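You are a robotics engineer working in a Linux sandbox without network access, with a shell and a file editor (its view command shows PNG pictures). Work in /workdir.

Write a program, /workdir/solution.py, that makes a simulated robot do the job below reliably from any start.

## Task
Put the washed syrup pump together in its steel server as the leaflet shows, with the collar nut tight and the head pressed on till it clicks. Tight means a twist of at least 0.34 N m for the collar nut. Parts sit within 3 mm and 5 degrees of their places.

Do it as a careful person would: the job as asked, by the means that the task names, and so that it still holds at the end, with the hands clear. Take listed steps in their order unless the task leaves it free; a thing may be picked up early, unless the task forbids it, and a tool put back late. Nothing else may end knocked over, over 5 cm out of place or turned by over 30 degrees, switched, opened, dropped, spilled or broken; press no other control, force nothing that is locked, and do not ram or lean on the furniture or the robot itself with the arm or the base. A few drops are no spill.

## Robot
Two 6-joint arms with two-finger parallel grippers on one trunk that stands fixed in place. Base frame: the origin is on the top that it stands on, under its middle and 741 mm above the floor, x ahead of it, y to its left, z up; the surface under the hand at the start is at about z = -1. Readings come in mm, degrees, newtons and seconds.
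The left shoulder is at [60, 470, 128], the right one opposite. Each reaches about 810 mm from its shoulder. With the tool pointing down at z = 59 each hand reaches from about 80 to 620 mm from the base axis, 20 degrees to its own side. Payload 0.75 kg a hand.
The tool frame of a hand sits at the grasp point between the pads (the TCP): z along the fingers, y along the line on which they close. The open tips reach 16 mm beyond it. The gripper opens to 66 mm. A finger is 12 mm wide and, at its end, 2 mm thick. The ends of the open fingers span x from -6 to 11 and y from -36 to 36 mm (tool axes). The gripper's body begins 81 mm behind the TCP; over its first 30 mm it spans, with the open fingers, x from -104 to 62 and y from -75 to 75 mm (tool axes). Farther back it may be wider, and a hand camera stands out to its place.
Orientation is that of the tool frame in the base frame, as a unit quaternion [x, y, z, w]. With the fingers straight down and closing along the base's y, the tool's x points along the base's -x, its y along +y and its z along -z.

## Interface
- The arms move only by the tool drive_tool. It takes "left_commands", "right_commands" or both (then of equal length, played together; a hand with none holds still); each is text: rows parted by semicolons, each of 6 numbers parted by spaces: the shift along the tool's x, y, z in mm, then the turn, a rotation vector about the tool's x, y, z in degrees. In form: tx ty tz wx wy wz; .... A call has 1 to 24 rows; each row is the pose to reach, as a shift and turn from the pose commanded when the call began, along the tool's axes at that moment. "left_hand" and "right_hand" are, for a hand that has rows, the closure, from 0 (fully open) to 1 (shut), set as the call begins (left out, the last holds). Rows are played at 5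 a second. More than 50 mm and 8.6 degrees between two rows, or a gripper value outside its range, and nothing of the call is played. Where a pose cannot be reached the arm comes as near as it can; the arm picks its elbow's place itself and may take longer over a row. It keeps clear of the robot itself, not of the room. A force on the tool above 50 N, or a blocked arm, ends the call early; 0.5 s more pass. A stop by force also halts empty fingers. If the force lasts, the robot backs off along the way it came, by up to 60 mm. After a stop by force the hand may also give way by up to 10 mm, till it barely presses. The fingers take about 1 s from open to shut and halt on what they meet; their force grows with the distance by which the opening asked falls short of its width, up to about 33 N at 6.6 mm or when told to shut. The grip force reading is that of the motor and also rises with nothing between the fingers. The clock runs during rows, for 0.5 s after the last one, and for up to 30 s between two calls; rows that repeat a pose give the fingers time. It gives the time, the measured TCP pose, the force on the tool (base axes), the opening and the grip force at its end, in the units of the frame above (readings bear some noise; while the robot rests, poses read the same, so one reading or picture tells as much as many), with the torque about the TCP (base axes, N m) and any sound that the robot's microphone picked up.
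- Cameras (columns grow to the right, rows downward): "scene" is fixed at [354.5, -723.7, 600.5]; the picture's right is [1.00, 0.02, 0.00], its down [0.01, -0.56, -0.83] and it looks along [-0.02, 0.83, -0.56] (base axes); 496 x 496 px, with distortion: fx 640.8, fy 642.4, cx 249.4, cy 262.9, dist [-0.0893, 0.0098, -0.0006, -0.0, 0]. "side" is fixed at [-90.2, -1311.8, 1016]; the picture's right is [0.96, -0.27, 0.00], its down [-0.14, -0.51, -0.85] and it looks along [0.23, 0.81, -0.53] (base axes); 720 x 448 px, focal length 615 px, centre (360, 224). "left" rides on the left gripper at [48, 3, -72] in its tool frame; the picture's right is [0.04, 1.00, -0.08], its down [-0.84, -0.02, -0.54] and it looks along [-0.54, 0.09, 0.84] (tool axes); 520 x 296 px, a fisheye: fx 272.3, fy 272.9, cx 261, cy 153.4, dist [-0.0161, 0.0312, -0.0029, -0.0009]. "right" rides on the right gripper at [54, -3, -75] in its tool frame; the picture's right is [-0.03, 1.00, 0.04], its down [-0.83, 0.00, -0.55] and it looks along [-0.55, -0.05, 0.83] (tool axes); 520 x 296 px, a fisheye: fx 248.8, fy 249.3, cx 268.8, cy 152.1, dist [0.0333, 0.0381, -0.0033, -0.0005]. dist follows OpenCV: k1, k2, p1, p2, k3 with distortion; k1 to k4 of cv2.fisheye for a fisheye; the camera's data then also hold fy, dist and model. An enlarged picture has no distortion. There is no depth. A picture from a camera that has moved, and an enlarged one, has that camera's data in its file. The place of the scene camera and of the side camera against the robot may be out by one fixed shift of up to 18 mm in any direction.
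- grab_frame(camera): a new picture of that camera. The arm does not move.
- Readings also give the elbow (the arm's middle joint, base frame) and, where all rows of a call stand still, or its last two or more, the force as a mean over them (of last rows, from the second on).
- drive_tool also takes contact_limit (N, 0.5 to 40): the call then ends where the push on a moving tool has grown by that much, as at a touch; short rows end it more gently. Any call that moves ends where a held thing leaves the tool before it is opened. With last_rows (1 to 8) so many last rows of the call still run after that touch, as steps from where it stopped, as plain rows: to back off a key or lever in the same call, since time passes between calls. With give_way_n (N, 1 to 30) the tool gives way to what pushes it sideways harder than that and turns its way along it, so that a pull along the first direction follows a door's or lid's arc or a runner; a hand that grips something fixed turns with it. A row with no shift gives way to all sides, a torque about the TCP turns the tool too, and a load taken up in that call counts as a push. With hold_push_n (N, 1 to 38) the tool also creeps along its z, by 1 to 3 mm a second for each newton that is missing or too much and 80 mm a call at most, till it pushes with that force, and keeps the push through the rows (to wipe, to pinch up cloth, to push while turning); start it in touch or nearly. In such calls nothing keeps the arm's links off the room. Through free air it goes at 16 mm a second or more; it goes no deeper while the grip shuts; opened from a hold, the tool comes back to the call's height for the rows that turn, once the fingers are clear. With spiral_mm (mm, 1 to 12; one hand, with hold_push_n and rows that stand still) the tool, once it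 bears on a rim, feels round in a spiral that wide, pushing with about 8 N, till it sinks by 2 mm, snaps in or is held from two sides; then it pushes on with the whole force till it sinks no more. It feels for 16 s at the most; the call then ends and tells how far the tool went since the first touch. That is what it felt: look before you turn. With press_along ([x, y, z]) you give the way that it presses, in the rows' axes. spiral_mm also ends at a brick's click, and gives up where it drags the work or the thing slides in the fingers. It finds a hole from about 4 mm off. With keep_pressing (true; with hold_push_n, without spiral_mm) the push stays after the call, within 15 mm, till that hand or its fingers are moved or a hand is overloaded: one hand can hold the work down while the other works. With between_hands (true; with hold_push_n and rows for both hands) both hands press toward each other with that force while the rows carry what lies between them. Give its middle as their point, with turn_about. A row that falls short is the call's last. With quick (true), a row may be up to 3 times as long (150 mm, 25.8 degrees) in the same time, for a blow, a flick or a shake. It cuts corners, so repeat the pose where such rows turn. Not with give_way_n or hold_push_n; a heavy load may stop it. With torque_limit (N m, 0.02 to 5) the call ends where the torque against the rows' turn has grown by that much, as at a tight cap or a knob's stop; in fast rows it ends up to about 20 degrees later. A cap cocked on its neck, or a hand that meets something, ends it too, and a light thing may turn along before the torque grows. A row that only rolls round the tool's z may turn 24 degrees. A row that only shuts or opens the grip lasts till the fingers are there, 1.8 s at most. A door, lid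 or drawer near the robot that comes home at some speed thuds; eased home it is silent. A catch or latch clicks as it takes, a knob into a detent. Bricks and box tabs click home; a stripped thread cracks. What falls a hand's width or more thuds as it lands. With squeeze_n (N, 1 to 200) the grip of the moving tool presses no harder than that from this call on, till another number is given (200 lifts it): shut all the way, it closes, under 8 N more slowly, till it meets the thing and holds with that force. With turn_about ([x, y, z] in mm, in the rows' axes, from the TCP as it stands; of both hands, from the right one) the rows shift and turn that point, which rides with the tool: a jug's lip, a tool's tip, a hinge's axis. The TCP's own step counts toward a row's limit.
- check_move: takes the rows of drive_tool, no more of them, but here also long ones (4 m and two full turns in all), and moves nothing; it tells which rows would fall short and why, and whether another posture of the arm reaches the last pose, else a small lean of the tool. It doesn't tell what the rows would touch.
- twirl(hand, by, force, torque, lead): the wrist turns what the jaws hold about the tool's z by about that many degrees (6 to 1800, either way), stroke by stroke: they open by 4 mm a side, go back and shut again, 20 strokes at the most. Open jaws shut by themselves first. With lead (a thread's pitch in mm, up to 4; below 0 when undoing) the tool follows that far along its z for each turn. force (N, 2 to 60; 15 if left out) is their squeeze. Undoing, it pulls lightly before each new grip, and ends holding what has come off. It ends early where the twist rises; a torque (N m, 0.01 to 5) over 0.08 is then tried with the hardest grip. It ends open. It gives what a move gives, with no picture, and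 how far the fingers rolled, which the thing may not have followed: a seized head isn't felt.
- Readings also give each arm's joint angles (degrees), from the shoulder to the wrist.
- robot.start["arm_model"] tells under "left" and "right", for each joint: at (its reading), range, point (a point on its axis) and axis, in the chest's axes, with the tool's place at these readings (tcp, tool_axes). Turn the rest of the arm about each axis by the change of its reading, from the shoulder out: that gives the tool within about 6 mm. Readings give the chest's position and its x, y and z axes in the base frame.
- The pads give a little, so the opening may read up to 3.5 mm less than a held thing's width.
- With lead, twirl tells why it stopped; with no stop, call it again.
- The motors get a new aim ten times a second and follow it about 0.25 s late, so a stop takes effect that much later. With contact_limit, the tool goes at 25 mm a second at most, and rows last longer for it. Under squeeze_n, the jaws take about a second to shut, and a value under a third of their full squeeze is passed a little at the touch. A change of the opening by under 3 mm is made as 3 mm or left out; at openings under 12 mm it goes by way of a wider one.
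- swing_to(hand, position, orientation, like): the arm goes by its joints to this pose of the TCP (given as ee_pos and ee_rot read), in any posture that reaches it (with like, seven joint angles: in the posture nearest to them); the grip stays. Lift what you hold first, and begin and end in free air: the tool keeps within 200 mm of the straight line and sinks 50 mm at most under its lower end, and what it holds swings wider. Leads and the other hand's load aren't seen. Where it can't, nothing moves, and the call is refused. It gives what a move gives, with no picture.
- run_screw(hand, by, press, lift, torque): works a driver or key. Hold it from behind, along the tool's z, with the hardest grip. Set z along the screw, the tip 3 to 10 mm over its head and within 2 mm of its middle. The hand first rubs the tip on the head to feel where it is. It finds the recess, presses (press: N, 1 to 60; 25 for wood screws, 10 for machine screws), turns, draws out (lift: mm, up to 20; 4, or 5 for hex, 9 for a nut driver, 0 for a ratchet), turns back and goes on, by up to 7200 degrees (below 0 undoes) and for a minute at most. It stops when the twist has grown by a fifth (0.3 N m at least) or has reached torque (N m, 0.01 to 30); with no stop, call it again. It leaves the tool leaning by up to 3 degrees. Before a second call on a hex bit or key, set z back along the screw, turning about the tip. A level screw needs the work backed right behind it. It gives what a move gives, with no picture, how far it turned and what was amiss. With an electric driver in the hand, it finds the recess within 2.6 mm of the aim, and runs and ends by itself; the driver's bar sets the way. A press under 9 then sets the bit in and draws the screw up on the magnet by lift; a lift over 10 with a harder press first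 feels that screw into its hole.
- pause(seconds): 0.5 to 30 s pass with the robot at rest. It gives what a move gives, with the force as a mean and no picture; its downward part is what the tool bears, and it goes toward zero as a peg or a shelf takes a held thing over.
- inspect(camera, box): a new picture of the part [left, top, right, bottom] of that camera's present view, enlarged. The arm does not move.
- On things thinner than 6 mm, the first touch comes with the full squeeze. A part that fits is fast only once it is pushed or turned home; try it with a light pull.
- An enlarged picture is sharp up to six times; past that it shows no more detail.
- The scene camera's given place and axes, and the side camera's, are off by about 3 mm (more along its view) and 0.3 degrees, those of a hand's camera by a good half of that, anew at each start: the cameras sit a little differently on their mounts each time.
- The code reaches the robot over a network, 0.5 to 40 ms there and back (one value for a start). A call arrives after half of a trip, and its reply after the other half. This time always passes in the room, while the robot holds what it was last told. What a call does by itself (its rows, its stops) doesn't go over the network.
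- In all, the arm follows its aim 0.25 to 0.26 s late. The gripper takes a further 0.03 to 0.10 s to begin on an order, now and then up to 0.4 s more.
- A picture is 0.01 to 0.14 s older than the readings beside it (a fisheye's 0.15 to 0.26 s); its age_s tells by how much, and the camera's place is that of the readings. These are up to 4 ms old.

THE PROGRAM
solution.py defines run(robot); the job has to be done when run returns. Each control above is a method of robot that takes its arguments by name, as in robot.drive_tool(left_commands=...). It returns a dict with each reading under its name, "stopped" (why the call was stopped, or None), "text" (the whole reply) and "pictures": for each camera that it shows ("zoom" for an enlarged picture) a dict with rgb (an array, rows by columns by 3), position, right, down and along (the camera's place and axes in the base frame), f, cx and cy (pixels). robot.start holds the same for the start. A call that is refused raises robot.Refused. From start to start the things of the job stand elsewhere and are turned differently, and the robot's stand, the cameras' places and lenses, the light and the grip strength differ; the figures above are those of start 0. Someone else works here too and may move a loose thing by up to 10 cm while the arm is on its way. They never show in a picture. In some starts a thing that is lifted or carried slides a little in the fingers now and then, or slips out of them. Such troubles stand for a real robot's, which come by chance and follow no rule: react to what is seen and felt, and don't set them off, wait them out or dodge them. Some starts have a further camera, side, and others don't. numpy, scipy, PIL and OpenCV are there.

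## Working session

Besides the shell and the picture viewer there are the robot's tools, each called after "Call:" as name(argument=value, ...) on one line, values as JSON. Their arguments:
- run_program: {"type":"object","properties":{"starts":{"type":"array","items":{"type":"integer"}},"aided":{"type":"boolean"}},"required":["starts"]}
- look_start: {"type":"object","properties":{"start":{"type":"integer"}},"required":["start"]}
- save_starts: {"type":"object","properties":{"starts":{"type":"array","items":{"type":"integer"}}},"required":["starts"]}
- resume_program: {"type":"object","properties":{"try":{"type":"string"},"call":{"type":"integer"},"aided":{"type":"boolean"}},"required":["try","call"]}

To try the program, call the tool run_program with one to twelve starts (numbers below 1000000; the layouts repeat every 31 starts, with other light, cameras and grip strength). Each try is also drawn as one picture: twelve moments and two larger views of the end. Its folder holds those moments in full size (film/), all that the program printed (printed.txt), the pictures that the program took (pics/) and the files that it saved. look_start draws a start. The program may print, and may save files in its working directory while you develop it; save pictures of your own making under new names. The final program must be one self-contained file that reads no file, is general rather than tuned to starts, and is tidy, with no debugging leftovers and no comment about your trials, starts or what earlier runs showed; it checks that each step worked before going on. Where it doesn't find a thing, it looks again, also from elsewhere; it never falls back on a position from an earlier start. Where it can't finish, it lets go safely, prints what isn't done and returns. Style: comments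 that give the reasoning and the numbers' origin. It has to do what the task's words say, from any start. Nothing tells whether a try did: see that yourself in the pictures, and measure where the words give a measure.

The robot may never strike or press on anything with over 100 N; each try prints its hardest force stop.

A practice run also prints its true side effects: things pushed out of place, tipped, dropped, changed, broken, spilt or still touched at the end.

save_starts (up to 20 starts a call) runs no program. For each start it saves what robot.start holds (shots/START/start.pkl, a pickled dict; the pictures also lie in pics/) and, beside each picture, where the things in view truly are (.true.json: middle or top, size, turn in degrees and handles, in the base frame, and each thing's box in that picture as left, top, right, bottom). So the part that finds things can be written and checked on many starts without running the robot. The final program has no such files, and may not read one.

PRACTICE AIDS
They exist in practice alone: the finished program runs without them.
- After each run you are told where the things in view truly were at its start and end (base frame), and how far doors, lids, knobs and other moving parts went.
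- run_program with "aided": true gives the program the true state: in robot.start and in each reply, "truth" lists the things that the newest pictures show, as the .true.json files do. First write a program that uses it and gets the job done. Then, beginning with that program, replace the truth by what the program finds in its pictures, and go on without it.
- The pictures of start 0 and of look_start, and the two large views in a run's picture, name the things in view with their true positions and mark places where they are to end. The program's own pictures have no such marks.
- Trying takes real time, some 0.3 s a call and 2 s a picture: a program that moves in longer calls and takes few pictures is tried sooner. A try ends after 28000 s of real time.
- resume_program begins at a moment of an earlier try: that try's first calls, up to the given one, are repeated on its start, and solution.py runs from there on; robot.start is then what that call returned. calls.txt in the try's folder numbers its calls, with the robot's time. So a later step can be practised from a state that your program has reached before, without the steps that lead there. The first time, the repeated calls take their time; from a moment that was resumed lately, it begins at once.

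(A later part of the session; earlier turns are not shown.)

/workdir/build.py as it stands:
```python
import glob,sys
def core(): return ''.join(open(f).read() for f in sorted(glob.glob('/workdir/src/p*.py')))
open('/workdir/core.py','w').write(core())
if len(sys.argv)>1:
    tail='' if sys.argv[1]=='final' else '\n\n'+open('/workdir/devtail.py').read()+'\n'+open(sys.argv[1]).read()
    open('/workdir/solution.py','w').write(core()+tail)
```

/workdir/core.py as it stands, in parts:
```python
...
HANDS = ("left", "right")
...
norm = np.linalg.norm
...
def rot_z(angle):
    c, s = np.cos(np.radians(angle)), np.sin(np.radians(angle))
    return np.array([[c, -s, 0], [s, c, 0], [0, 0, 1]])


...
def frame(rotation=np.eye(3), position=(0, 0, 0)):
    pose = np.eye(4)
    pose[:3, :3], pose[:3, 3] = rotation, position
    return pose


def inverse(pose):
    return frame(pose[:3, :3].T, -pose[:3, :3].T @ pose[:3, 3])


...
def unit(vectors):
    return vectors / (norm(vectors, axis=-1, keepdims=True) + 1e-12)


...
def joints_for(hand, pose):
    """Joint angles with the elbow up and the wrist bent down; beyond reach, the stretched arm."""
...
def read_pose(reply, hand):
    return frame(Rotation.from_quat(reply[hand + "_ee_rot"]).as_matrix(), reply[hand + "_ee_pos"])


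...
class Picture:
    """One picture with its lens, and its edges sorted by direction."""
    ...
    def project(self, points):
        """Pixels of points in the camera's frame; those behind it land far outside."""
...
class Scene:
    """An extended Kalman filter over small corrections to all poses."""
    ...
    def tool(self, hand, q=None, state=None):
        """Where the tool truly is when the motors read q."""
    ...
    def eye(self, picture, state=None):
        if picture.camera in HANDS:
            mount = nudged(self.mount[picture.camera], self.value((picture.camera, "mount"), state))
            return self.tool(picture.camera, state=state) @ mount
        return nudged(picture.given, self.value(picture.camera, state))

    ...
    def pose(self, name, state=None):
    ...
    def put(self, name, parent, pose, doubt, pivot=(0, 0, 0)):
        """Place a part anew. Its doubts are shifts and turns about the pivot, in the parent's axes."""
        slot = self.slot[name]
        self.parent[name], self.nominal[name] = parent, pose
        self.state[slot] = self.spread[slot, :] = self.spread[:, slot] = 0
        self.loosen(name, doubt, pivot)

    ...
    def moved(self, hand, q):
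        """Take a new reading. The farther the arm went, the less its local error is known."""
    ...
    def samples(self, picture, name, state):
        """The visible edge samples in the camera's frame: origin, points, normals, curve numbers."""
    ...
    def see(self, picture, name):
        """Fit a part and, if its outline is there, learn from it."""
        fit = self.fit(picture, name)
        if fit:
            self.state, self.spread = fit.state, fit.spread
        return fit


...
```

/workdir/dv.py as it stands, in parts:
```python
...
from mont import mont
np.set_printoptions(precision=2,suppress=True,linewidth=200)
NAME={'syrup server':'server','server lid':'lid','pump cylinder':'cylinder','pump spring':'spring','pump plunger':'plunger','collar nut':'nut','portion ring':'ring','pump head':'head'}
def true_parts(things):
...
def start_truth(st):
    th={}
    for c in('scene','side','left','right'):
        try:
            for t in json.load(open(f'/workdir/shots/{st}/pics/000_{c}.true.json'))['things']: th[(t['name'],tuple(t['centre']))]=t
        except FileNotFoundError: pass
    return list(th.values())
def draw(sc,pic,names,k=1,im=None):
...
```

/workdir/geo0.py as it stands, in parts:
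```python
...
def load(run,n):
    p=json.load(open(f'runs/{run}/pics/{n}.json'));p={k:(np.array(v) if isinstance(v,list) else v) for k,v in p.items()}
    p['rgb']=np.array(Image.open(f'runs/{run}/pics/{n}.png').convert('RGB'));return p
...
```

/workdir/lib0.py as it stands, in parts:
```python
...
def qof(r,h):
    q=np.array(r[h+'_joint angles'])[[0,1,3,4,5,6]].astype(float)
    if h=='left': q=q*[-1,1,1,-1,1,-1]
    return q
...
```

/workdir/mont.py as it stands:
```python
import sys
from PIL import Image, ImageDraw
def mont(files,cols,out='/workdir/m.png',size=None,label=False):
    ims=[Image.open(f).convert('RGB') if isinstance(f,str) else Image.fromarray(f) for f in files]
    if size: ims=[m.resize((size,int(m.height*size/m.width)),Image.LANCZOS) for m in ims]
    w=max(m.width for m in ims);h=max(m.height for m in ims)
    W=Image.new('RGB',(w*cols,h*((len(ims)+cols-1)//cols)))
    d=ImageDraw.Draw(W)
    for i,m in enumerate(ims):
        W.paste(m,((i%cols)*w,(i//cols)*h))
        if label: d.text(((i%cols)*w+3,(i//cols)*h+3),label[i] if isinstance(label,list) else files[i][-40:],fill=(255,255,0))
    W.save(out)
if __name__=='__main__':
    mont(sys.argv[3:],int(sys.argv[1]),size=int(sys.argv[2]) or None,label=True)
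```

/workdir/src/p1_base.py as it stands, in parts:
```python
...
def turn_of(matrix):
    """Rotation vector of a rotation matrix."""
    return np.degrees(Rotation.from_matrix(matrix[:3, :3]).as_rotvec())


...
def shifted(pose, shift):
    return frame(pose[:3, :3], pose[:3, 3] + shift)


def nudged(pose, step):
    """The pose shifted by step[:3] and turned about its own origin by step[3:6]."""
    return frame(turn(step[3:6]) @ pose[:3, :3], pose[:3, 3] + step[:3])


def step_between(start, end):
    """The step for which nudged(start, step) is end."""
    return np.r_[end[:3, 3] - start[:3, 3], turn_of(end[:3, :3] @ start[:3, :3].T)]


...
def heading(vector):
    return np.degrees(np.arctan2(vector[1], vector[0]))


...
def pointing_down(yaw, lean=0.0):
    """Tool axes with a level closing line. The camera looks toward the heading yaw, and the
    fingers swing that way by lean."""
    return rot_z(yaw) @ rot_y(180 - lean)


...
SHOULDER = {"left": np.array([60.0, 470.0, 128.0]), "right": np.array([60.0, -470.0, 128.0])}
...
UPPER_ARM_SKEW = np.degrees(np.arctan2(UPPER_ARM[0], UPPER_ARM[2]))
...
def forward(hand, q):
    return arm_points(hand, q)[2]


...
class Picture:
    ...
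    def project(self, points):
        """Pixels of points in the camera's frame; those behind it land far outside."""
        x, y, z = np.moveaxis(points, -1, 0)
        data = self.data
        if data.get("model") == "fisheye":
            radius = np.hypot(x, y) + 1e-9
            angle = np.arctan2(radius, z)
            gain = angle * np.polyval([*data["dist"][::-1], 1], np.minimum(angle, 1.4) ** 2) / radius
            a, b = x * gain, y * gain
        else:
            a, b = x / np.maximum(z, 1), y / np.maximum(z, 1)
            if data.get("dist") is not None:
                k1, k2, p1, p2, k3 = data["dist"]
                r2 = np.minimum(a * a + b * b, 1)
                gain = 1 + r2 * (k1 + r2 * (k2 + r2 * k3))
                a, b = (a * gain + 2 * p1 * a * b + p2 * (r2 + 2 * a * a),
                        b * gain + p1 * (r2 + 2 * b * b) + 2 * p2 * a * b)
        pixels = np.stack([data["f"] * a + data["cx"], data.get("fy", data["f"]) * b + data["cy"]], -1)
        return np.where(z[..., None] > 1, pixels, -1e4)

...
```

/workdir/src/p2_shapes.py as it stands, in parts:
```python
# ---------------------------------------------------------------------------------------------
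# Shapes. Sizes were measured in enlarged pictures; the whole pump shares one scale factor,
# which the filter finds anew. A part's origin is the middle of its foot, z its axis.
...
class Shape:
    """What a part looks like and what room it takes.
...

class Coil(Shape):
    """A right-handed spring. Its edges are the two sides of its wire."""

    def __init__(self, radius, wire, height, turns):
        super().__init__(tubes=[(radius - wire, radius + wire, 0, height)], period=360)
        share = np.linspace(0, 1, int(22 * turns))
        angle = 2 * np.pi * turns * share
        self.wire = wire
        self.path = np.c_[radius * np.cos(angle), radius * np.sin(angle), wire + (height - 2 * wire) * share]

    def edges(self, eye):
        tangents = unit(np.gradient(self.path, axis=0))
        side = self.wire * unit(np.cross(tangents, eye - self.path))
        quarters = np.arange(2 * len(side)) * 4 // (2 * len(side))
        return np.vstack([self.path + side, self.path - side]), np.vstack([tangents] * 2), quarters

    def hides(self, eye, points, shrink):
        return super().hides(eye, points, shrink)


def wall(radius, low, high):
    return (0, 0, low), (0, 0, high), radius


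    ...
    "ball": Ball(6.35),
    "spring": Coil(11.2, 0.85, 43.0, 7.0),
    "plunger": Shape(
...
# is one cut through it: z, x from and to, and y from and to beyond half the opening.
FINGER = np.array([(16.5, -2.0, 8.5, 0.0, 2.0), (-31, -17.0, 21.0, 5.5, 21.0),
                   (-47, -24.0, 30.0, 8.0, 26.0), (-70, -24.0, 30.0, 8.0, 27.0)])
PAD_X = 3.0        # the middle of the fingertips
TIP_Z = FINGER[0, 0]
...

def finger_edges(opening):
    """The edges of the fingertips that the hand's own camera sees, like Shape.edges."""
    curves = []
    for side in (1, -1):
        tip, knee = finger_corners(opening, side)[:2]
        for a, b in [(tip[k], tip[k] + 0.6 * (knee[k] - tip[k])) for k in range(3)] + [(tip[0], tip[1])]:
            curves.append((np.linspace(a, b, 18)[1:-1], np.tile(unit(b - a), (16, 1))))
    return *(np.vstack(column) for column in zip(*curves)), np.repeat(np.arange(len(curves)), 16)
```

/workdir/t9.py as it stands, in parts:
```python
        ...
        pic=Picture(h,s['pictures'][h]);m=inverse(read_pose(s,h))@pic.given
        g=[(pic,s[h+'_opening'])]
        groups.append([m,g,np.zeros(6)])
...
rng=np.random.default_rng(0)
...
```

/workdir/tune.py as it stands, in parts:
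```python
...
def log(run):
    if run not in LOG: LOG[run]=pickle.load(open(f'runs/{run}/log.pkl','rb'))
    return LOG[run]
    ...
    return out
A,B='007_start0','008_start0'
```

View /workdir/m.png

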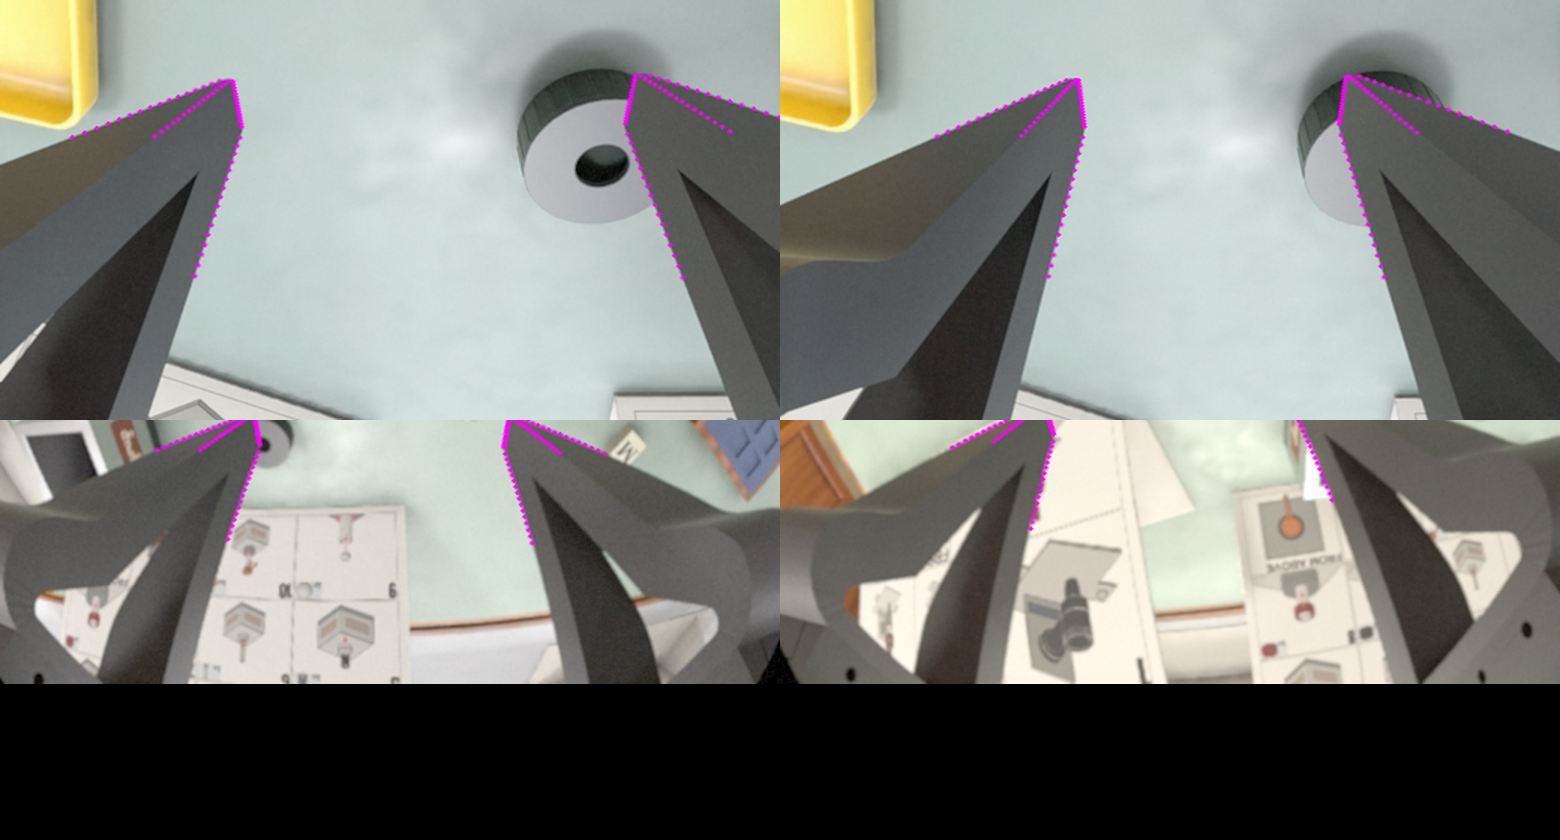

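```bash
cd /workdir && python3 - <<'E'
s=open('/workdir/src/p2_shapes.py').read()
a=s.index('class Coil');b=s.index('def wall')
s=s[:a]+'''class Coil(Shape):
    """A right-handed spring whose ends lie flat. Its edges are the two sides of its wire."""

    def __init__(self, radius, wire, height, turns, flat):
        super().__init__(tubes=[(radius - wire, radius + wire, 0, height)], period=360)
        wound = np.linspace(0, turns, 22 * turns)
        self.wire = wire
        self.path = np.c_[radius * np.cos(2 * np.pi * wound), radius * np.sin(2 * np.pi * wound),
                          np.interp(wound, [flat, turns - flat], [wire + 0.5, height - wire - 1])]

    def edges(self, eye):
        tangents = unit(np.gradient(self.path, axis=0))
        side = self.wire * unit(np.cross(tangents, eye - self.path))
        quarters = np.arange(2 * len(side)) * 4 // (2 * len(side))
        return np.vstack([self.path + side, self.path - side]), np.vstack([tangents] * 2), quarters


'''+s[b:]
s=s.replace('Coil(11.2, 0.85, 43.0, 7.0)','Coil(11.2, 0.9, 43.0, turns=7, flat=0.63)')
s=s.replace('''FINGER = np.array([(16.5, -2.0, 8.5, 0.0, 2.0), (-31, -17.0, 21.0, 5.5, 21.0),
                   (-47, -24.0, 30.0, 8.0, 26.0), (-70, -24.0, 30.0, 8.0, 27.0)])
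PAD_X = 3.0 ''','''FINGER = np.array([(16.5, -1.2, 8.9, 0.0, 1.2), (-31, -17.9, 21.0, 4.4, 22.0),
                   (-47, -24.0, 30.0, 6.5, 26.0), (-70, -24.0, 30.0, 8.0, 27.0)])
# The three edges of a fingertip that stand out against the table in the hand's own camera.
FINGER_OUTLINE = np.array([[(-1.2, -0.1, 16.5), (-11.05, 2.55, -11.5)], [(-1.2, -0.1, 16.5), (8.9, -0.1, 16.5)],
                           [(8.9, 0.8, 16.5), (14.2, 13.9, -11.5)]])
PAD_X = 3.5 ''')
a=s.index('def finger_edges')
s=s[:a]+'''def finger_edges(opening):
    """The fingertips' outline, like Shape.edges."""
    ends = np.vstack([(FINGER_OUTLINE + (0, opening / 2, 0)) * (1, side, 1) for side in (1, -1)])
    points = np.vstack([np.linspace(a, b, 18)[1:-1] for a, b in ends])
    return points, unit(ends[:, 1] - ends[:, 0]).repeat(16, axis=0), np.arange(len(ends)).repeat(16)
'''
open('/workdir/src/p2_shapes.py','w').write(s)
E
python3 build.py
cat > t6.py <<'E'
from dv import *
import sys
def replay(run,st=0,sc=None,skip=(),verbose=True,tags=('raw','pleft','pright')):
    L=pickle.load(open(f'runs/{run}/log.pkl','rb'))
    if sc is None:
        sc=Scene(L[0][1])
        for n,(x,y,yaw,z,t) in true_parts(start_truth(st)).items():
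            if n not in skip: sc.put(n,'table',frame(rot_z(yaw),(x,y,0)),[.4,.4,0,0,0,.5])
        for h in HANDS: f=sc.see(Picture(h,L[0][1]['pictures'][h]),h);print(h,f.share,f.surprise)
    out=[]
    for e in L[1:]:
        if not e[0].startswith(tags): continue
        cam=e[2]['camera']
        if cam not in HANDS: continue
        pic=Picture(cam,e[1]['pictures'].get('zoom') or e[1]['pictures'][cam])
        sc.moved(cam,joints_for(cam,pic.given@inverse(sc.mount[cam])));sc.opening[cam]=e[4][cam+'_opening']
        names=[n for n in sc.parent if norm(sc.pose(n)[:3,3]-pic.given[:3,3])<450]
        names.sort(key=lambda n:-len(sc.samples(pic,n,sc.state)[1])*(n!='spring'))
        t=time.time();r=[(n,sc.see(pic,n)) for n in names]
        if verbose: print(e[0][:9],round(time.time()-t,1),' '.join(f"{n[:3]}:{100*f.share:.0f}/{f.surprise:.1f}" for n,f in r if f.samples),'s',round(sc.scale,4),round(sc.table,1))
        out.append((e[0],pic,sc.state.copy(),dict(sc.q),dict(sc.opening),[n for n,f in r if f],draw(sc,pic,names+[cam])))
    return sc,out
if __name__=='__main__':
    sc,out=replay('008_start0',tags=('raw','obj'),skip=['server'])
    sc,out=replay('006_start10',10)
    print(sc.state[14:74])
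E
python3 t6.py
```

```text
left 1.0 2.7721042816314783
right 0.9791666666666666 1.4426052443384678
raw:pump  0.4 lid:77/1.3 plu:81/2.4 cyl:87/5.6 inl:56/3.1 spr:46/1.0 s 1.0218 -3.0
obj:pump  0.2 cyl:85/5.3 lid:83/2.1 spr:56/1.3 s 1.0248 -3.9
obj:pump  0.2 cyl:38/2.9 spr:32/1.1 s 1.0248 -3.9
obj:pump  0.1 cyl:45/5.2 s 1.0248 -3.9
raw:pump  0.3 cyl:74/2.5 plu:83/5.5 lid:87/5.1 inl:47/0.6 spr:38/2.5 s 1.0227 -4.6
obj:pump  0.1 cyl:91/3.4 s 1.0246 -4.6
raw:colla 0.2 nut:99/2.7 plu:59/4.7 rin:62/2.5 cyl:43/3.2 inl:6/0.1 s 1.0203 -4.4
obj:colla 0.1 nut:61/2.4 s 1.0202 -4.5
raw:serve 0.4 lid:85/3.6 plu:74/3.5 cyl:49/5.7 inl:62/2.1 spr:37/0.9 out:11/1.6 s 1.0194 -2.6
obj:serve 0.3 lid:89/5.6 plu:74/4.3 cyl:38/5.7 inl:57/1.8 spr:47/2.6 s 1.0154 -3.5
obj:serve 0.1 lid:73/4.8 s 1.0133 -4.5
raw:serve 0.3 lid:13/4.6 inl:9/4.6 spr:38/2.9 s 1.0133 -4.5
obj:serve 0.2 lid:1/0.3 s 1.0133 -4.5
raw:pump  0.4 hea:10/0.8 plu:38/3.7 rin:20/3.9 out:0/0.0 cyl:38/1.2 lid:34/1.6 spr:27/3.0 s 1.0133 -4.5
obj:pump  0.2 plu:35/1.8 rin:13/2.1 out:0/0.0 cyl:37/3.4 s 1.0133 -4.5
obj:pump  0.0  s 1.0133 -4.5
obj:pump  0.1  s 1.0133 -4.5
raw:pump  0.4 cyl:12/1.3 plu:15/2.6 lid:17/4.0 rin:25/3.2 hea:14/0.9 nut:7/2.3 inl:2/0.2 s 1.0133 -4.5
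obj:pump  0.2 plu:5/2.9 s 1.0133 -4.5
raw:pump  0.2 hea:94/3.5 rin:65/0.5 cyl:73/1.5 s 1.0121 -4.7
obj:pump  0.1 hea:94/3.5 s 1.0123 -5.2
raw:pump  0.3 hea:14/3.1 lid:16/1.2 plu:12/3.5 inl:0/0.0 out:0/0.0 s 1.0123 -5.2
obj:pump  0.2 hea:10/3.1 out:0/0.0 s 1.0123 -5.2
raw:pump  0.1 spr:54/4.8 s 1.012 -4.4
obj:pump  0.1 spr:31/1.1 s 1.012 -4.4
left 0.9375 2.603090563371692
right 0.9166666666666666 1.3961535483406249
pright 0.4 ser:76/1.6 hea:92/0.9 cyl:75/2.1 out:66/2.2 s 0.9943 -2.5
pright 0.2 ser:76/1.9 hea:90/1.1 cyl:66/0.6 out:53/0.9 plu:69/1.8 s 0.9948 -2.6
pright 0.2 ser:77/1.2 hea:90/0.5 cyl:72/1.0 out:56/0.3 plu:67/0.3 s 0.9952 -2.5
pright 0.2 lid:70/4.2 ser:76/1.4 s 0.9964 -2.6
pright 0.3 cyl:77/2.5 ser:74/4.1 out:83/0.7 inl:48/1.8 spr:43/0.3 s 0.9989 -2.5
pright 0.2 ser:84/0.9 plu:84/2.2 nut:98/0.9 s 0.9989 -2.6
pright 0.1 ser:81/1.0 plu:83/1.2 nut:99/0.9 s 0.9991 -2.6
pright 0.1 ser:84/0.5 plu:82/0.9 nut:97/0.5 s 0.9991 -2.6
pright 0.2 ser:86/1.5 hea:80/3.5 nut:99/2.4 rin:80/0.4 plu:75/1.7 s 0.9992 -1.9
pright 0.2 ser:82/1.9 cyl:75/1.5 lid:87/1.1 nut:87/1.3 s 0.9998 -1.7
pright 0.2 lid:66/1.4 cyl:49/2.7 out:55/1.1 ser:87/2.0 spr:37/1.5 s 1.0004 -1.7
pright 0.2 lid:67/0.7 cyl:62/1.4 out:36/0.3 ser:84/0.7 spr:41/0.9 s 1.0003 -1.8
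pright 0.2 lid:69/1.7 cyl:65/0.8 out:53/0.7 ser:88/0.5 plu:52/2.8 spr:41/0.2 s 1.0002 -2.0
pright 0.2 cyl:76/1.1 ser:88/2.6 rin:78/2.1 out:66/0.7 spr:46/0.2 s 1.0004 -2.0
pright 0.2 ser:79/1.9 plu:85/1.8 hea:100/1.8 s 1.0004 -1.9
pright 0.2 ser:91/1.8 nut:99/1.2 rin:85/0.7 s 1.0004 -1.8
pright 0.1 ser:91/0.5 nut:98/0.8 rin:92/0.5 s 1.0005 -1.8
pright 0.1 ser:91/1.1 nut:99/0.6 rin:84/0.4 s 1.0004 -1.8
pright 0.3 ser:68/0.8 nut:92/1.4 cyl:76/1.0 rin:86/0.6 lid:74/2.9 inl:37/0.4 s 1.0003 -2.0
pright 0.2 lid:70/1.6 ser:75/1.9 cyl:74/1.7 s 1.0003 -1.9
pright 0.3 lid:74/1.8 cyl:72/1.4 ser:72/2.2 out:46/0.4 inl:56/1.4 spr:36/0.2 s 1.0003 -1.9
pright 0.2 lid:74/1.1 cyl:75/0.8 ser:70/1.4 out:56/0.5 inl:55/0.6 spr:35/0.3 s 1.0004 -1.9
pright 0.2 lid:72/0.7 cyl:76/0.7 ser:73/1.4 out:41/0.4 inl:47/0.9 spr:33/0.0 s 1.0004 -1.9
pright 0.2 ser:88/1.0 plu:81/0.9 hea:96/2.5 lid:100/2.2 s 1.0004 -1.8
pright 0.2 ser:75/0.7 nut:98/1.2 rin:77/1.5 cyl:79/0.9 s 1.0004 -1.8
pright 0.2 ser:80/1.4 cyl:77/0.5 lid:72/1.8 s 1.0004 -1.8
pright 0.1 ser:79/2.7 cyl:75/0.6 lid:70/0.6 s 1.0005 -1.8
pright 0.2 ser:79/0.8 lid:70/1.0 cyl:78/0.5 spr:36/0.4 s 1.0005 -1.9
pright 0.2 lid:72/1.4 cyl:68/0.8 out:48/0.5 ser:73/2.4 s 1.0006 -2.0
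pright 0.3 ser:77/1.6 cyl:75/0.9 inl:66/0.7 out:55/0.5 nut:76/1.8 hea:89/1.8 spr:47/0.9 s 1.0008 -1.9
pright 0.2 ser:93/0.9 plu:73/1.4 nut:98/1.5 s 1.0007 -1.8
pright 0.1 ser:93/0.8 plu:80/1.5 nut:100/0.7 s 1.0007 -1.7
pright 0.1 plu:79/0.3 ser:92/1.1 nut:100/1.3 s 1.0007 -1.8
pright 0.2 nut:99/0.6 ser:71/0.9 rin:83/0.7 hea:85/1.2 s 1.0007 -1.8
pright 0.2 ser:80/0.8 lid:72/1.2 plu:82/2.9 cyl:66/0.4 s 1.0006 -1.7
pright 0.3 lid:64/0.8 cyl:62/1.0 ser:80/0.9 plu:65/1.1 inl:28/0.8 out:48/0.5 spr:39/0.1 s 1.0006 -1.8
pright 0.2 lid:63/0.6 cyl:70/0.6 ser:79/0.6 plu:67/0.4 inl:56/0.5 out:73/0.3 spr:39/0.4 s 1.0006 -1.8
pright 0.3 lid:64/1.8 cyl:68/0.5 ser:78/0.6 inl:44/0.5 out:62/0.2 plu:58/0.4 spr:41/0.2 s 1.0006 -1.8
pleft 0.3 lid:69/1.6 plu:57/1.6 ser:92/3.4 s 1.0005 -0.3
pleft 0.1 lid:70/1.3 plu:52/1.8 ser:93/1.5 s 1.0006 -0.3
pleft 0.1 lid:69/0.8 plu:62/0.8 ser:91/2.1 s 1.0005 -0.4
pleft 0.2 cyl:73/1.2 ser:79/2.4 plu:82/1.8 out:64/1.0 spr:46/0.3 s 1.0005 -0.4
pleft 0.2 cyl:74/1.8 plu:65/0.8 lid:62/2.3 ser:74/5.5 s 1.0005 -0.4
pleft 0.2 ser:89/2.0 cyl:78/1.4 plu:68/1.1 s 1.0005 -1.3
pleft 0.1 ser:90/2.0 cyl:78/0.6 plu:69/1.1 s 1.0005 -1.4
pleft 0.1 cyl:79/0.9 ser:90/1.1 plu:66/0.1 spr:58/1.1 s 1.0004 -1.4
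pleft 0.3 lid:70/2.5 cyl:73/1.6 plu:73/2.2 inl:38/0.8 out:58/0.5 hea:73/0.8 spr:41/0.1 s 1.0005 -0.8
pleft 0.2 cyl:74/0.9 ser:74/0.5 inl:44/0.2 out:56/0.5 spr:52/1.5 s 1.0006 -1.1
pleft 0.2 lid:69/1.7 out:58/0.8 spr:45/0.3 s 1.0006 -0.8
pleft 0.1 lid:68/0.5 out:52/0.4 spr:43/0.4 s 1.0006 -0.7
pleft 0.1 lid:74/2.3 out:44/0.3 spr:50/0.4 s 1.0007 -0.6
pleft 0.3 cyl:73/1.3 lid:70/0.5 ser:78/1.7 inl:55/0.4 out:31/0.6 spr:49/0.4 s 1.0007 -0.7
pleft 0.3 lid:70/1.6 cyl:67/1.4 out:58/0.6 plu:76/2.0 ser:67/1.1 hea:85/1.1 inl:19/1.2 spr:42/0.4 s 1.0007 -0.6
pleft 0.2 cyl:78/1.0 ser:83/1.4 spr:59/1.3 s 1.0007 -0.7
pleft 0.1 cyl:81/0.6 ser:85/0.6 spr:69/0.9 s 1.0007 -0.6
pleft 0.1 cyl:80/0.5 ser:86/0.9 spr:67/0.7 s 1.0007 -0.6
pleft 0.2 lid:71/1.2 cyl:75/1.3 spr:39/0.3 s 1.0007 -0.6
pleft 0.2 cyl:73/1.4 out:64/0.3 inl:51/0.6 lid:100/1.0 spr:45/0.4 s 1.0007 -0.6
pleft 0.1 lid:69/1.2 cyl:70/2.1 s 1.0007 -0.4
pleft 0.1 lid:70/1.4 cyl:63/1.1 s 1.0007 -0.3
pleft 0.1 lid:67/0.8 cyl:65/0.5 s 1.0007 -0.2
pleft 0.3 ser:84/0.8 cyl:75/1.0 hea:86/2.0 plu:77/1.2 inl:36/0.4 s 1.0007 -0.2
pleft 0.2 lid:70/1.6 ser:81/2.3 plu:64/0.4 out:29/0.1 spr:50/0.3 s 1.0007 -0.4
pleft 0.3 cyl:78/0.9 ser:75/1.8 inl:47/0.7 out:72/0.4 lid:100/1.4 spr:51/0.2 s 1.0007 -0.4
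pleft 0.2 cyl:79/1.7 ser:75/0.6 inl:45/0.3 out:58/0.2 lid:100/0.6 spr:46/0.2 s 1.0007 -0.4
pleft 0.2 cyl:79/0.9 ser:78/1.5 inl:47/0.5 out:66/0.9 lid:81/0.9 spr:51/0.1 s 1.0008 -0.4
pleft 0.2 ser:86/1.6 lid:70/1.1 out:50/0.5 cyl:57/0.6 s 1.0008 -0.3
pleft 0.2 cyl:79/1.0 ser:82/0.6 rin:84/0.3 inl:33/0.2 s 1.0007 -0.2
pleft 0.2 ser:84/1.4 lid:70/0.8 out:50/0.3 spr:58/1.0 s 1.0007 -0.3
pleft 0.1 ser:84/0.6 lid:67/0.6 out:58/0.3 spr:58/0.7 s 1.0007 -0.3
pleft 0.1 ser:83/1.1 lid:68/0.8 out:53/0.4 spr:46/0.8 s 1.0007 -0.3
pleft 0.2 cyl:77/1.1 ser:83/1.3 out:67/0.6 spr:55/0.5 s 1.0007 -0.2
pleft 0.2 lid:77/0.6 ser:86/1.3 out:48/0.3 spr:43/0.5 s 1.0007 -0.2
pleft 0.2 ser:82/1.4 lid:65/1.4 cyl:78/1.1 s 1.0007 -0.2
pleft 0.1 ser:80/1.0 lid:68/0.6 cyl:80/0.6 s 1.0007 -0.2
pleft 0.1 ser:82/2.9 lid:67/1.8 cyl:82/0.5 s 1.0007 -0.1
[ 0.26 -0.02 -0.06 -0.98 -2.37 -1.69  0.17 -0.16 -0.   -9.71 -1.13 -4.05 -0.21 -0.41  0.07 -0.22  0.84 -0.97  0.13  0.41 -0.05 -0.28 -0.04  0.04 -1.87 -0.38 -1.83  0.2   0.   -0.28  1.03 -0.26 -0.1
 -4.65  0.94 -1.2   0.13  0.01  0.23  2.78  5.12 -1.21 -0.41 -0.02  0.21  0.03  0.61 -0.01  0.06 -0.04 -0.07 -0.15  0.03 -0.13 -0.73  0.63  0.64  0.05  0.1   0.28]
```

```bash
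cd /workdir && python3 - <<'E'
from dv import *
from t6 import replay
L=pickle.load(open('runs/008_start0/log.pkl','rb'))
for e in L[1:]:
    if e[0].startswith('raw'):
        h=e[2]['camera'];print(h,e[4][h+'_joint angles'],joints_for(h,read_pose(e[4],h)))
print({k:v for k,v in L[5][1]['pictures']['right'].items() if k!='rgb'})
print(L[4][1]['text'][:900]); print(L[4][1]['right_ee_pos'],L[4][1]['right_ee_rot'],[k for k in L[4][1]])
sc,out=replay('007_start0',tags=('raw','obj'),skip=['server'])
E
```

```text
right [57.4, 14.2, 0.0, 114.4, -98.6, 13.6, 108.3] [ 57.44  14.12 114.47 -98.66  13.67 108.4 ]
right [50.6, 38.3, 0.0, 40.9, 0.1, 87.9, -2.7] [50.59 38.04 41.25  0.12 87.71 -2.63]
right [31.5, 1.0, 0.0, 143.3, 142.3, 22.5, -153.2] [  31.54    1.04  143.38  142.63   22.74 -153.42]
left [38.9, -12.4, 0.0, 161.9, -0.9, -24.1, 0.7] [ -38.66  -12.52  161.97 -178.41   24.13  178.75]
left [39.3, 6.5, 0.0, 111.3, -0.1, 52.7, 0.0] [-39.27   6.32 111.41   0.02  52.65   0.03]
left [45.5, -3.7, 0.0, 140.9, 123.1, 18.6, -136.1] [ -45.45   -3.75  141.06 -123.19   18.67  136.17]
left [54.7, 19.3, 0.0, 77.5, 0.1, 83.6, -0.2] [-54.76  19.21  77.51  -0.06  83.65   0.17]
left [78.2, -0.1, 0.0, 146.3, -0.7, -17.8, 0.7] [ -78.29   -0.25  146.39 -179.58   17.8   179.52]
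left [78.4, 34.0, 0.0, 70.2, 0.1, 91.6, 0.2] [-78.42  33.95  70.24  -0.07  91.67  -0.3 ]
left [36.8, 13.8, 0.0, 117.4, -51.5, 7.0, 56.5] [-36.84  13.68 117.45  50.93   7.11 -56.  ]
{'position': array([ 312.7, -116.9,  101.5]), 'right': array([-0.62,  0.79, -0.  ]), 'down': array([0.02, 0.02, 1.  ]), 'along': array([ 0.79,  0.62, -0.03]), 'f': 248.8, 'cx': 268.8, 'cy': 152.1, 'fy': 249.3, 'dist': array([ 0.03,  0.04, -0.  , -0.  ]), 'model': 'fisheye', 'age_s': 0.196}
t: 6.6
left_ee_pos: [349.0, 62.4, 245.3]
left_ee_rot: [0.001, 1.0, 0.007, -0.003]
left_force: [-1.7, 1.8, -1.8]
left_mean force: [-0.92, 1.85, -0.88]
left_moment: [-0.09, 0.01, 0.02]
left_opening: 66.0
left_grasp_force: 0.1
left_joint angles: [54.7, 35.4, 0.0, 33.8, -0.1, 111.7, 54.6]
left_elbow: [187.8, 288.9, 338.0]
right_ee_pos: [380.3, -55.1, 101.7]
right_ee_rot: [-0.312, 0.832, 0.159, 0.431]
right_force: [0.6, -0.1, 0.7]
right_mean force: [0.07, 0.31, 0.79]
right_moment: [-0.03, -0.08, -0.09]
right_opening: 66.0
right_grasp_force: 0.0
right_joint angles: [57.4, 14.2, 0.0, 114.4, -98.6, 13.6, 108.3]
right_elbow: [130.9, -358.9, 404.0]
right joints allow a turn about the tool's z of: [70.0, -280.0]
chest position: [-0.1, -0.1, 128.0]
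chest axes: [[1.0, 0.0, 0.0], [0.0, 1.0, 0.0], [0.0, 0.0, 1.0]]
[380.3, -55.1, 101.7] [-0.312, 0.832, 0.159, 0.431] ['stopped', 'text', 't', 'left_ee_pos', 'left_ee_rot', 'left_force', 'left_mean force', 'left_moment', 'left_opening', 'left_grasp_force', 'left_joint angles', 'left_elbow', 'right_ee_pos', 'right_ee_rot', 'right_force', 'right_mean force', 'right_moment', 'right_opening', 'right_grasp_force', 'right_joint angles', 'right_elbow', "right joints allow a turn about the tool's z of", 'chest position', 'chest axes', 'truth', 'pictures']
left 1.0 2.7721042816314783
right 0.9791666666666666 1.4426052443384678
raw:colla 0.3 nut:99/0.8 rin:85/1.0 s 1.0017 -2.9
obj:colla 0.1 nut:86/3.4 s 0.9975 -3.1
raw:colla 0.2 nut:99/3.1 rin:97/0.4 cyl:90/1.4 s 0.9934 -2.0
obj:colla 0.1 nut:96/3.5 s 0.9951 -0.0
raw:porti 0.2 cyl:82/2.8 nut:99/1.0 rin:84/1.1 plu:84/2.3 spr:35/0.7 s 0.9912 0.4
obj:porti 0.1 rin:95/3.5 s 0.9921 0.3
raw:porti 0.2 cyl:77/1.3 nut:100/3.3 rin:88/0.5 plu:78/1.0 inl:50/0.8 spr:45/0.6 s 0.9921 -0.1
obj:porti 0.1 rin:96/3.5 s 0.9916 0.2
raw:pump  0.2 cyl:84/2.0 plu:88/1.6 inl:42/0.6 lid:92/2.4 spr:40/0.6 s 0.995 -0.2
obj:pump  0.1 cyl:86/4.1 spr:53/0.2 s 0.997 -0.5
raw:valve 0.2 hea:78/1.2 rin:90/1.7 plu:74/1.8 cyl:78/1.0 out:41/1.6 s 0.9975 -0.9
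obj:valve 0.1 out:80/1.6 s 0.9978 -0.8
raw:syrup 0.1 rin:84/1.4 out:53/0.7 s 0.9974 -0.8
obj:syrup 0.1 rin:89/3.7 out:53/1.1 s 0.9969 -0.8
raw:syrup 0.2 plu:69/2.0 rin:84/2.0 out:41/0.8 cyl:100/2.7 s 0.9975 -1.7
obj:syrup 0.0  s 0.9975 -1.7
raw:serve 0.3 lid:70/2.1 inl:75/0.9 cyl:97/3.5 spr:50/0.9 plu:69/0.7 s 0.9975 -0.2
obj:serve 0.1 lid:88/2.0 cyl:100/1.2 spr:54/1.1 s 0.9974 -0.1
raw:serve 0.2 lid:74/2.1 cyl:60/1.7 plu:76/1.8 inl:70/1.0 spr:51/0.2 s 0.997 -0.2
obj:serve 0.1 lid:93/3.0 cyl:54/0.5 plu:91/3.0 spr:64/0.3 s 0.9965 -0.7
raw:pump  0.3 plu:92/2.2 cyl:88/3.8 nut:94/2.3 rin:82/1.2 hea:88/0.8 lid:77/4.1 out:65/0.4 spr:50/0.3 s 0.9968 -1.1
obj:pump  0.2 plu:84/2.1 rin:90/1.5 cyl:97/0.7 inl:81/0.4 lid:96/2.5 nut:100/1.4 s 0.9968 -1.3
raw:pump  0.3 cyl:72/1.6 plu:86/2.1 nut:93/1.1 rin:83/0.4 hea:89/1.1 lid:64/1.6 out:45/0.4 spr:48/0.1 s 0.997 -1.0
obj:pump  0.2 cyl:77/3.1 plu:93/4.4 nut:97/2.4 rin:87/0.2 inl:87/1.3 s 0.9968 -0.8
raw:pump  0.1 spr:58/1.4 s 0.9969 -0.6
obj:pump  0.1 spr:47/0.3 s 0.9969 -0.6
raw:pump  0.2 cyl:97/1.1 spr:55/2.2 s 0.9969 -0.5
obj:pump  0.1 spr:44/1.1 s 0.9969 -0.5
raw:pump  0.2 hea:87/1.1 plu:82/1.0 out:56/0.9 s 0.9969 -0.5
obj:pump  0.1 hea:94/2.7 out:72/1.2 s 0.9968 -0.6
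raw:pump  0.2 hea:92/0.9 plu:84/1.5 inl:72/1.0 out:66/0.6 cyl:50/1.2 s 0.9967 -0.7
obj:pump  0.1 hea:97/2.8 out:60/1.1 s 0.9967 -0.7
raw:ball  0.2 hea:84/1.3 nut:99/1.6 rin:89/0.9 cyl:62/1.6 out:71/1.0 s 0.9967 -0.8
obj:ball  0.1 rin:95/3.5 s 0.9966 -0.8
```

```bash
cd /workdir && cat > t11.py <<'E'
from dv import *
L=pickle.load(open('runs/007_start0/log.pkl','rb'))
def feats(a,b):
    # warp raw onto zoom by the lens models and measure the remaining shift
    pa,pb=Picture('x',a),Picture('x',b);H,W=pb.rgb.shape[:2]
    u,v=np.meshgrid(np.arange(W),np.arange(H));d=np.stack([(u-b['cx'])/b['f'],(v-b['cy'])/b.get('fy',b['f']),np.ones_like(u)],-1)*1000
    d=d@pb.given[:3,:3].T@pa.given[:3,:3]
    m=pa.project(d).astype(np.float32);w=cv2.remap(pa.rgb,m,None,cv2.INTER_CUBIC)
    k=b['f']/a['f'];g=lambda x:cv2.cvtColor(x,cv2.COLOR_RGB2GRAY).astype(np.float32)
    z=cv2.GaussianBlur(g(pb.rgb),(0,0),max(.5,k*.6));M=np.eye(2,3,dtype=np.float32)
    cc,M=cv2.findTransformECC(z,g(w),M,cv2.MOTION_AFFINE,(3,100,1e-6),None,1)
    c=np.array([W/2,H/2,1]);return k,cc,(M@c-c[:2])/k,np.diag(M),b['cx'],b['cy'],W,H
for i,e in enumerate(L):
    if e[0].startswith('obj') and i%2==0 or e[0]=='fingz' and i<20:
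        c=e[2]['camera'];print(c,*[np.round(x,4) if j==3 else np.round(x,2) for j,x in enumerate(feats(L[i-1][1]['pictures'][c],e[1]['pictures']['zoom']))])
import glob
for run in sorted(glob.glob('runs/00[2-6]*/log.pkl')):
    L=pickle.load(open(run,'rb'));n=0
    for i,e in enumerate(L[1:],1):
        if 'pictures' in e[1] and 'zoom' in e[1]['pictures'] and e[2]['camera']=='scene' and n<3:
            j=[k for k in range(i) if 'scene' in L[k][1].get('pictures',{})][-1];n+=1
            try: print(run[5:16],*[np.round(x,3) for x in feats(L[j][1]['pictures']['scene'],e[1]['pictures']['zoom'])])
            except Exception as x: print('x')
E
python3 - <<'E'
import re
s=open('/workdir/dv.py').read().replace('precision=2','precision=3');open('/workdir/dv.py','w').write(s)
E
python3 t11.py
```

```text
right 1.65 0.94 [-0.07 -4.  ] [0.979 0.905] 256.9 223.3 520 520
right 2.88 1.0 [-0.38 -0.44] [1.001 0.998] 197.1 431.2 520 520
right 4.72 0.99 [-0.34 -0.34] [1.003 0.998] 173.3 518.7 520 520
right 1.78 0.92 [-1.34  6.72] [0.99  0.864] 223.3 352.5 520 520
right 1.83 0.85 [-1.24  1.79] [1.011 0.951] 220.0 360.3 520 520
left 1.36 0.75 [-0.6   1.59] [1.002 0.979] 324.2 324.0 520 520
left 1.49 0.8 [-3.46 18.66] [1.003 0.824] 331.5 335.6 520 520
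left 3.69 0.91 [-0.7  -0.63] [1.001 0.999] 362.2 448.4 520 520
left 1.55 0.82 [-3.15 16.04] [1.007 0.844] 304.1 335.4 520 520
```

```bash
cd /workdir && python3 - <<'E'
s=open('src/p1_base.py').read()
s=s.replace('''        return np.where(z[..., None] > 1, pixels, -1e4)''','''        return np.where(z[..., None] > 1, pixels - 0.5, -1e4)   # cx, cy count from the first pixel's corner''')
open('src/p1_base.py','w').write(s)
E
python3 build.py; python3 t9.py | head -1
cat > src/p4_arms.py <<'E'


# ---------------------------------------------------------------------------------------------
# Driving the soft arms
# ---------------------------------------------------------------------------------------------

class Arm:
    """One arm. Its joints stick, so each is commanded ahead of its goal by what it takes to slide."""

    # Half width of each joint's dead band, from commanded less read angles when it has just
    # slid either way. The arm corrects these and a bias of its own as it goes.
    BAND = np.array([0.1, 0.8, 0.4, 0.13, 0.18, 0.2])

    def __init__(self, robot, scene, hand):
        self.robot, self.scene, self.hand = robot, scene, hand
        self.band, self.bias, self.way = self.BAND.copy(), np.zeros(6), np.zeros(6)
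        self.reply = robot.start
        self.command = forward(hand, self.q + self.lead(self.q, self.way))

    @property
    def q(self):
        return self.scene.q[self.hand]

    @property
    def pose(self):
        return self.scene.tool(self.hand)

    @property
    def opening(self):
        return self.scene.opening[self.hand]

    def lead(self, q, way):
        """Command less reading of joints that slide that way. Shoulder and elbow also sag."""
        load = np.sin(np.radians(q[1] + UPPER_ARM_SKEW))
        return (self.bias + np.array([0, -0.75 - load, -0.4, 0, 0, 0])
                + way * (self.band + np.array([0, 0.4 * load, 0, 0, 0, 0])))

    def note(self, reply):
        self.reply = reply
        for hand in HANDS:
            self.scene.opening[hand] = reply[hand + "_opening"]
            self.scene.moved(hand, joints_for(hand, read_pose(reply, hand)))

    def play(self, commands, **options):
        """One call of drive_tool through these commanded poses. Tells why it was stopped, if so."""
        back = inverse(self.command)
        rows = [np.r_[(back @ pose)[:3, 3], turn_of(back @ pose)] for pose in commands]
        text = "; ".join(" ".join(f"{value:.3f}" for value in row) for row in rows)
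        self.note(self.robot.drive_tool(**{self.hand + "_commands": text}, **options))
        self.command = commands[-1]
        return self.reply["stopped"]

    def follow(self, path, free=True, **options):
        """Go through these joint readings, one a row. In free air, learn the friction from it."""
        before, way = self.q, self.way.copy()
        lead = joints_for(self.hand, self.command) - before
        commands, last = [self.command], before
        for q in path:
            slides = abs(q - last) > 0.03
            way = np.where(slides, np.sign(q - last), way)
            lead = np.where(slides, self.lead(q, way), lead)
            last = np.where(slides, q, last)
            commands += between(commands[-1], forward(self.hand, q + lead), 48, 8.2)
        commands = commands[1:]
        for first in range(0, len(commands), 24):
            if self.play(commands[first:first + 24], **options):
                return self.reply["stopped"]
        slid = (self.q - before) * way > 0.03 if len(path) == 1 else abs(self.q - before) > 0.03
        if free:
            miss = slid * (joints_for(self.hand, self.command) - self.q - self.lead(self.q, way))
            bias = self.bias + miss
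            # After a short step back, the miss is that of the band's whole width.
            widen = 0.4 * miss * way * (way * self.way < 0) * (abs(self.q - before) < 6)
            self.band = np.clip(self.band + widen, 0.3 * self.BAND, 2.5 * self.BAND)
            self.bias = bias - widen * way
        self.way = np.where(slid, way, self.way)
        return None


def between(start, end, shift, angle):
    """Even poses on the straight way from start (left out) to end, with steps no larger than these."""
    step = step_between(start, end)
    count = max(1, int(np.ceil(max(norm(step[:3]) / shift, norm(step[3:]) / angle))))
    return [nudged(start, step * k / count) for k in range(1, count + 1)]
E
cat > devtail.py <<'E'
# ---- dev only ----
import pickle, sys, time, os
sys.path.insert(0, '/workdir')
np.set_printoptions(precision=2, suppress=True, linewidth=200)
class Logged:
    def __init__(s, robot):
        s.robot, s.start, s.Refused, s.n = robot, robot.start, robot.Refused, 0
        s.f = open('log.pkl', 'wb'); s.last = robot.start; s.put('start', {}, robot.start)
    def put(s, name, kw, r):
        r = dict(r)
        if r.get('pictures'):
            r['pictures'] = {k: dict(p, rgb=cv2.imencode('.png', np.asarray(p['rgb']))[1]) for k, p in r['pictures'].items()}
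        pickle.dump((name, kw, r), s.f); s.f.flush()
    def __getattr__(s, name):
        def call(**kw):
            s.n += 1
            try: r = getattr(s.robot, name)(**kw)
            except s.Refused as e:
                s.put(name, kw, {'refused': str(e)}); raise
            s.put(name, kw, r); s.last = r
            return r
        return call
E
cat > e1.py <<'E'
def run(robot):
    rb=Logged(robot);sc=Scene(rb.start);rng=np.random.default_rng(1)
    a=Arm(rb,sc,'right');h='right'
    rd=lambda:forward(h,a.q)
    def go(T,step=40,**k): return a.follow([joints_for(h,p) for p in between(rd(),T,step,7)],**k)
    def servo(T,tag):
        e=[]
        for i in range(4):
            go(T);d=step_between(rd(),T);e.append(f'{norm(d[:3]):.1f}/{norm(d[3:]):.2f}')
            if norm(d[:3])<.25 and norm(d[3:])<.15:break
        print(tag,*e,'band',a.band,'bias',a.bias)
    for P in([330,-330,200],[380,-100,200]):
        T=frame(pointing_down(heading(np.array(P)-SHOULDER[h]),15),P);servo(T,'far')
        for k in range(6):
            T=shifted(T,rng.normal(size=3)*(1.5 if k%2 else 6));servo(T,'small')
        T=shifted(T,[0,0,25]);servo(T,'up')
        for k in range(6):
            T=shifted(T,[0,0,-6]);go(T);print('down',step_between(T,rd()),a.reply['right_force'])
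    # touch the table
    P=[330,-330,150];T=frame(pointing_down(25,0),P);servo(T,'far');a.play([a.command],right_hand=1);T=shifted(T,[0,0,-110]);servo(T,'low')
    F=lambda:(rd()[:3,3],a.reply['right_force'],a.reply['stopped'],'cmd',a.command[:3,3])
    for k in range(14):
        a.play([shifted(a.command,[0,0,-3.5])]);print('press',*F())
        if a.reply['right_force'][2]>25 or a.reply['right_force'][2]<-25:break
    for k in range(6):
        a.play([shifted(a.command,[0,0,6])]);print('back',*F())
    servo(T,'low');c0=a.command.copy()
    go(shifted(T,[0,0,-45]),step=5,contact_limit=5);print(*F(),c0[:3,3]);print(a.reply['text'][:400])
    a.command=c0
    for k in range(2): a.play([a.command]);print('hold',*F())
    for k in range(4): a.play([shifted(a.command,[0,0,10])]);print('up',*F())
    a.play([shifted(a.command,[0,0,40])]);print('up',*F())
    a.play([shifted(a.command,[0,0,-30])]);print('down',*F(), joints_for(h,a.command)-a.q, a.lead(a.q,a.way))
    a.play([shifted(a.command,[0,0,40])])
E
python3 build.py e1.py
```

```text
{'x0': -1.394, 'x1': 8.694, 'y0': -0.084, 'y1': 0.819, 'a0': -0.349, 'a1': 0.191, 'b0': 0.095, 'b1': 0.469, 'c0': 0.0} [0.276 0.268 0.042 0.022 0.008 0.005 0.004 0.015]
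```

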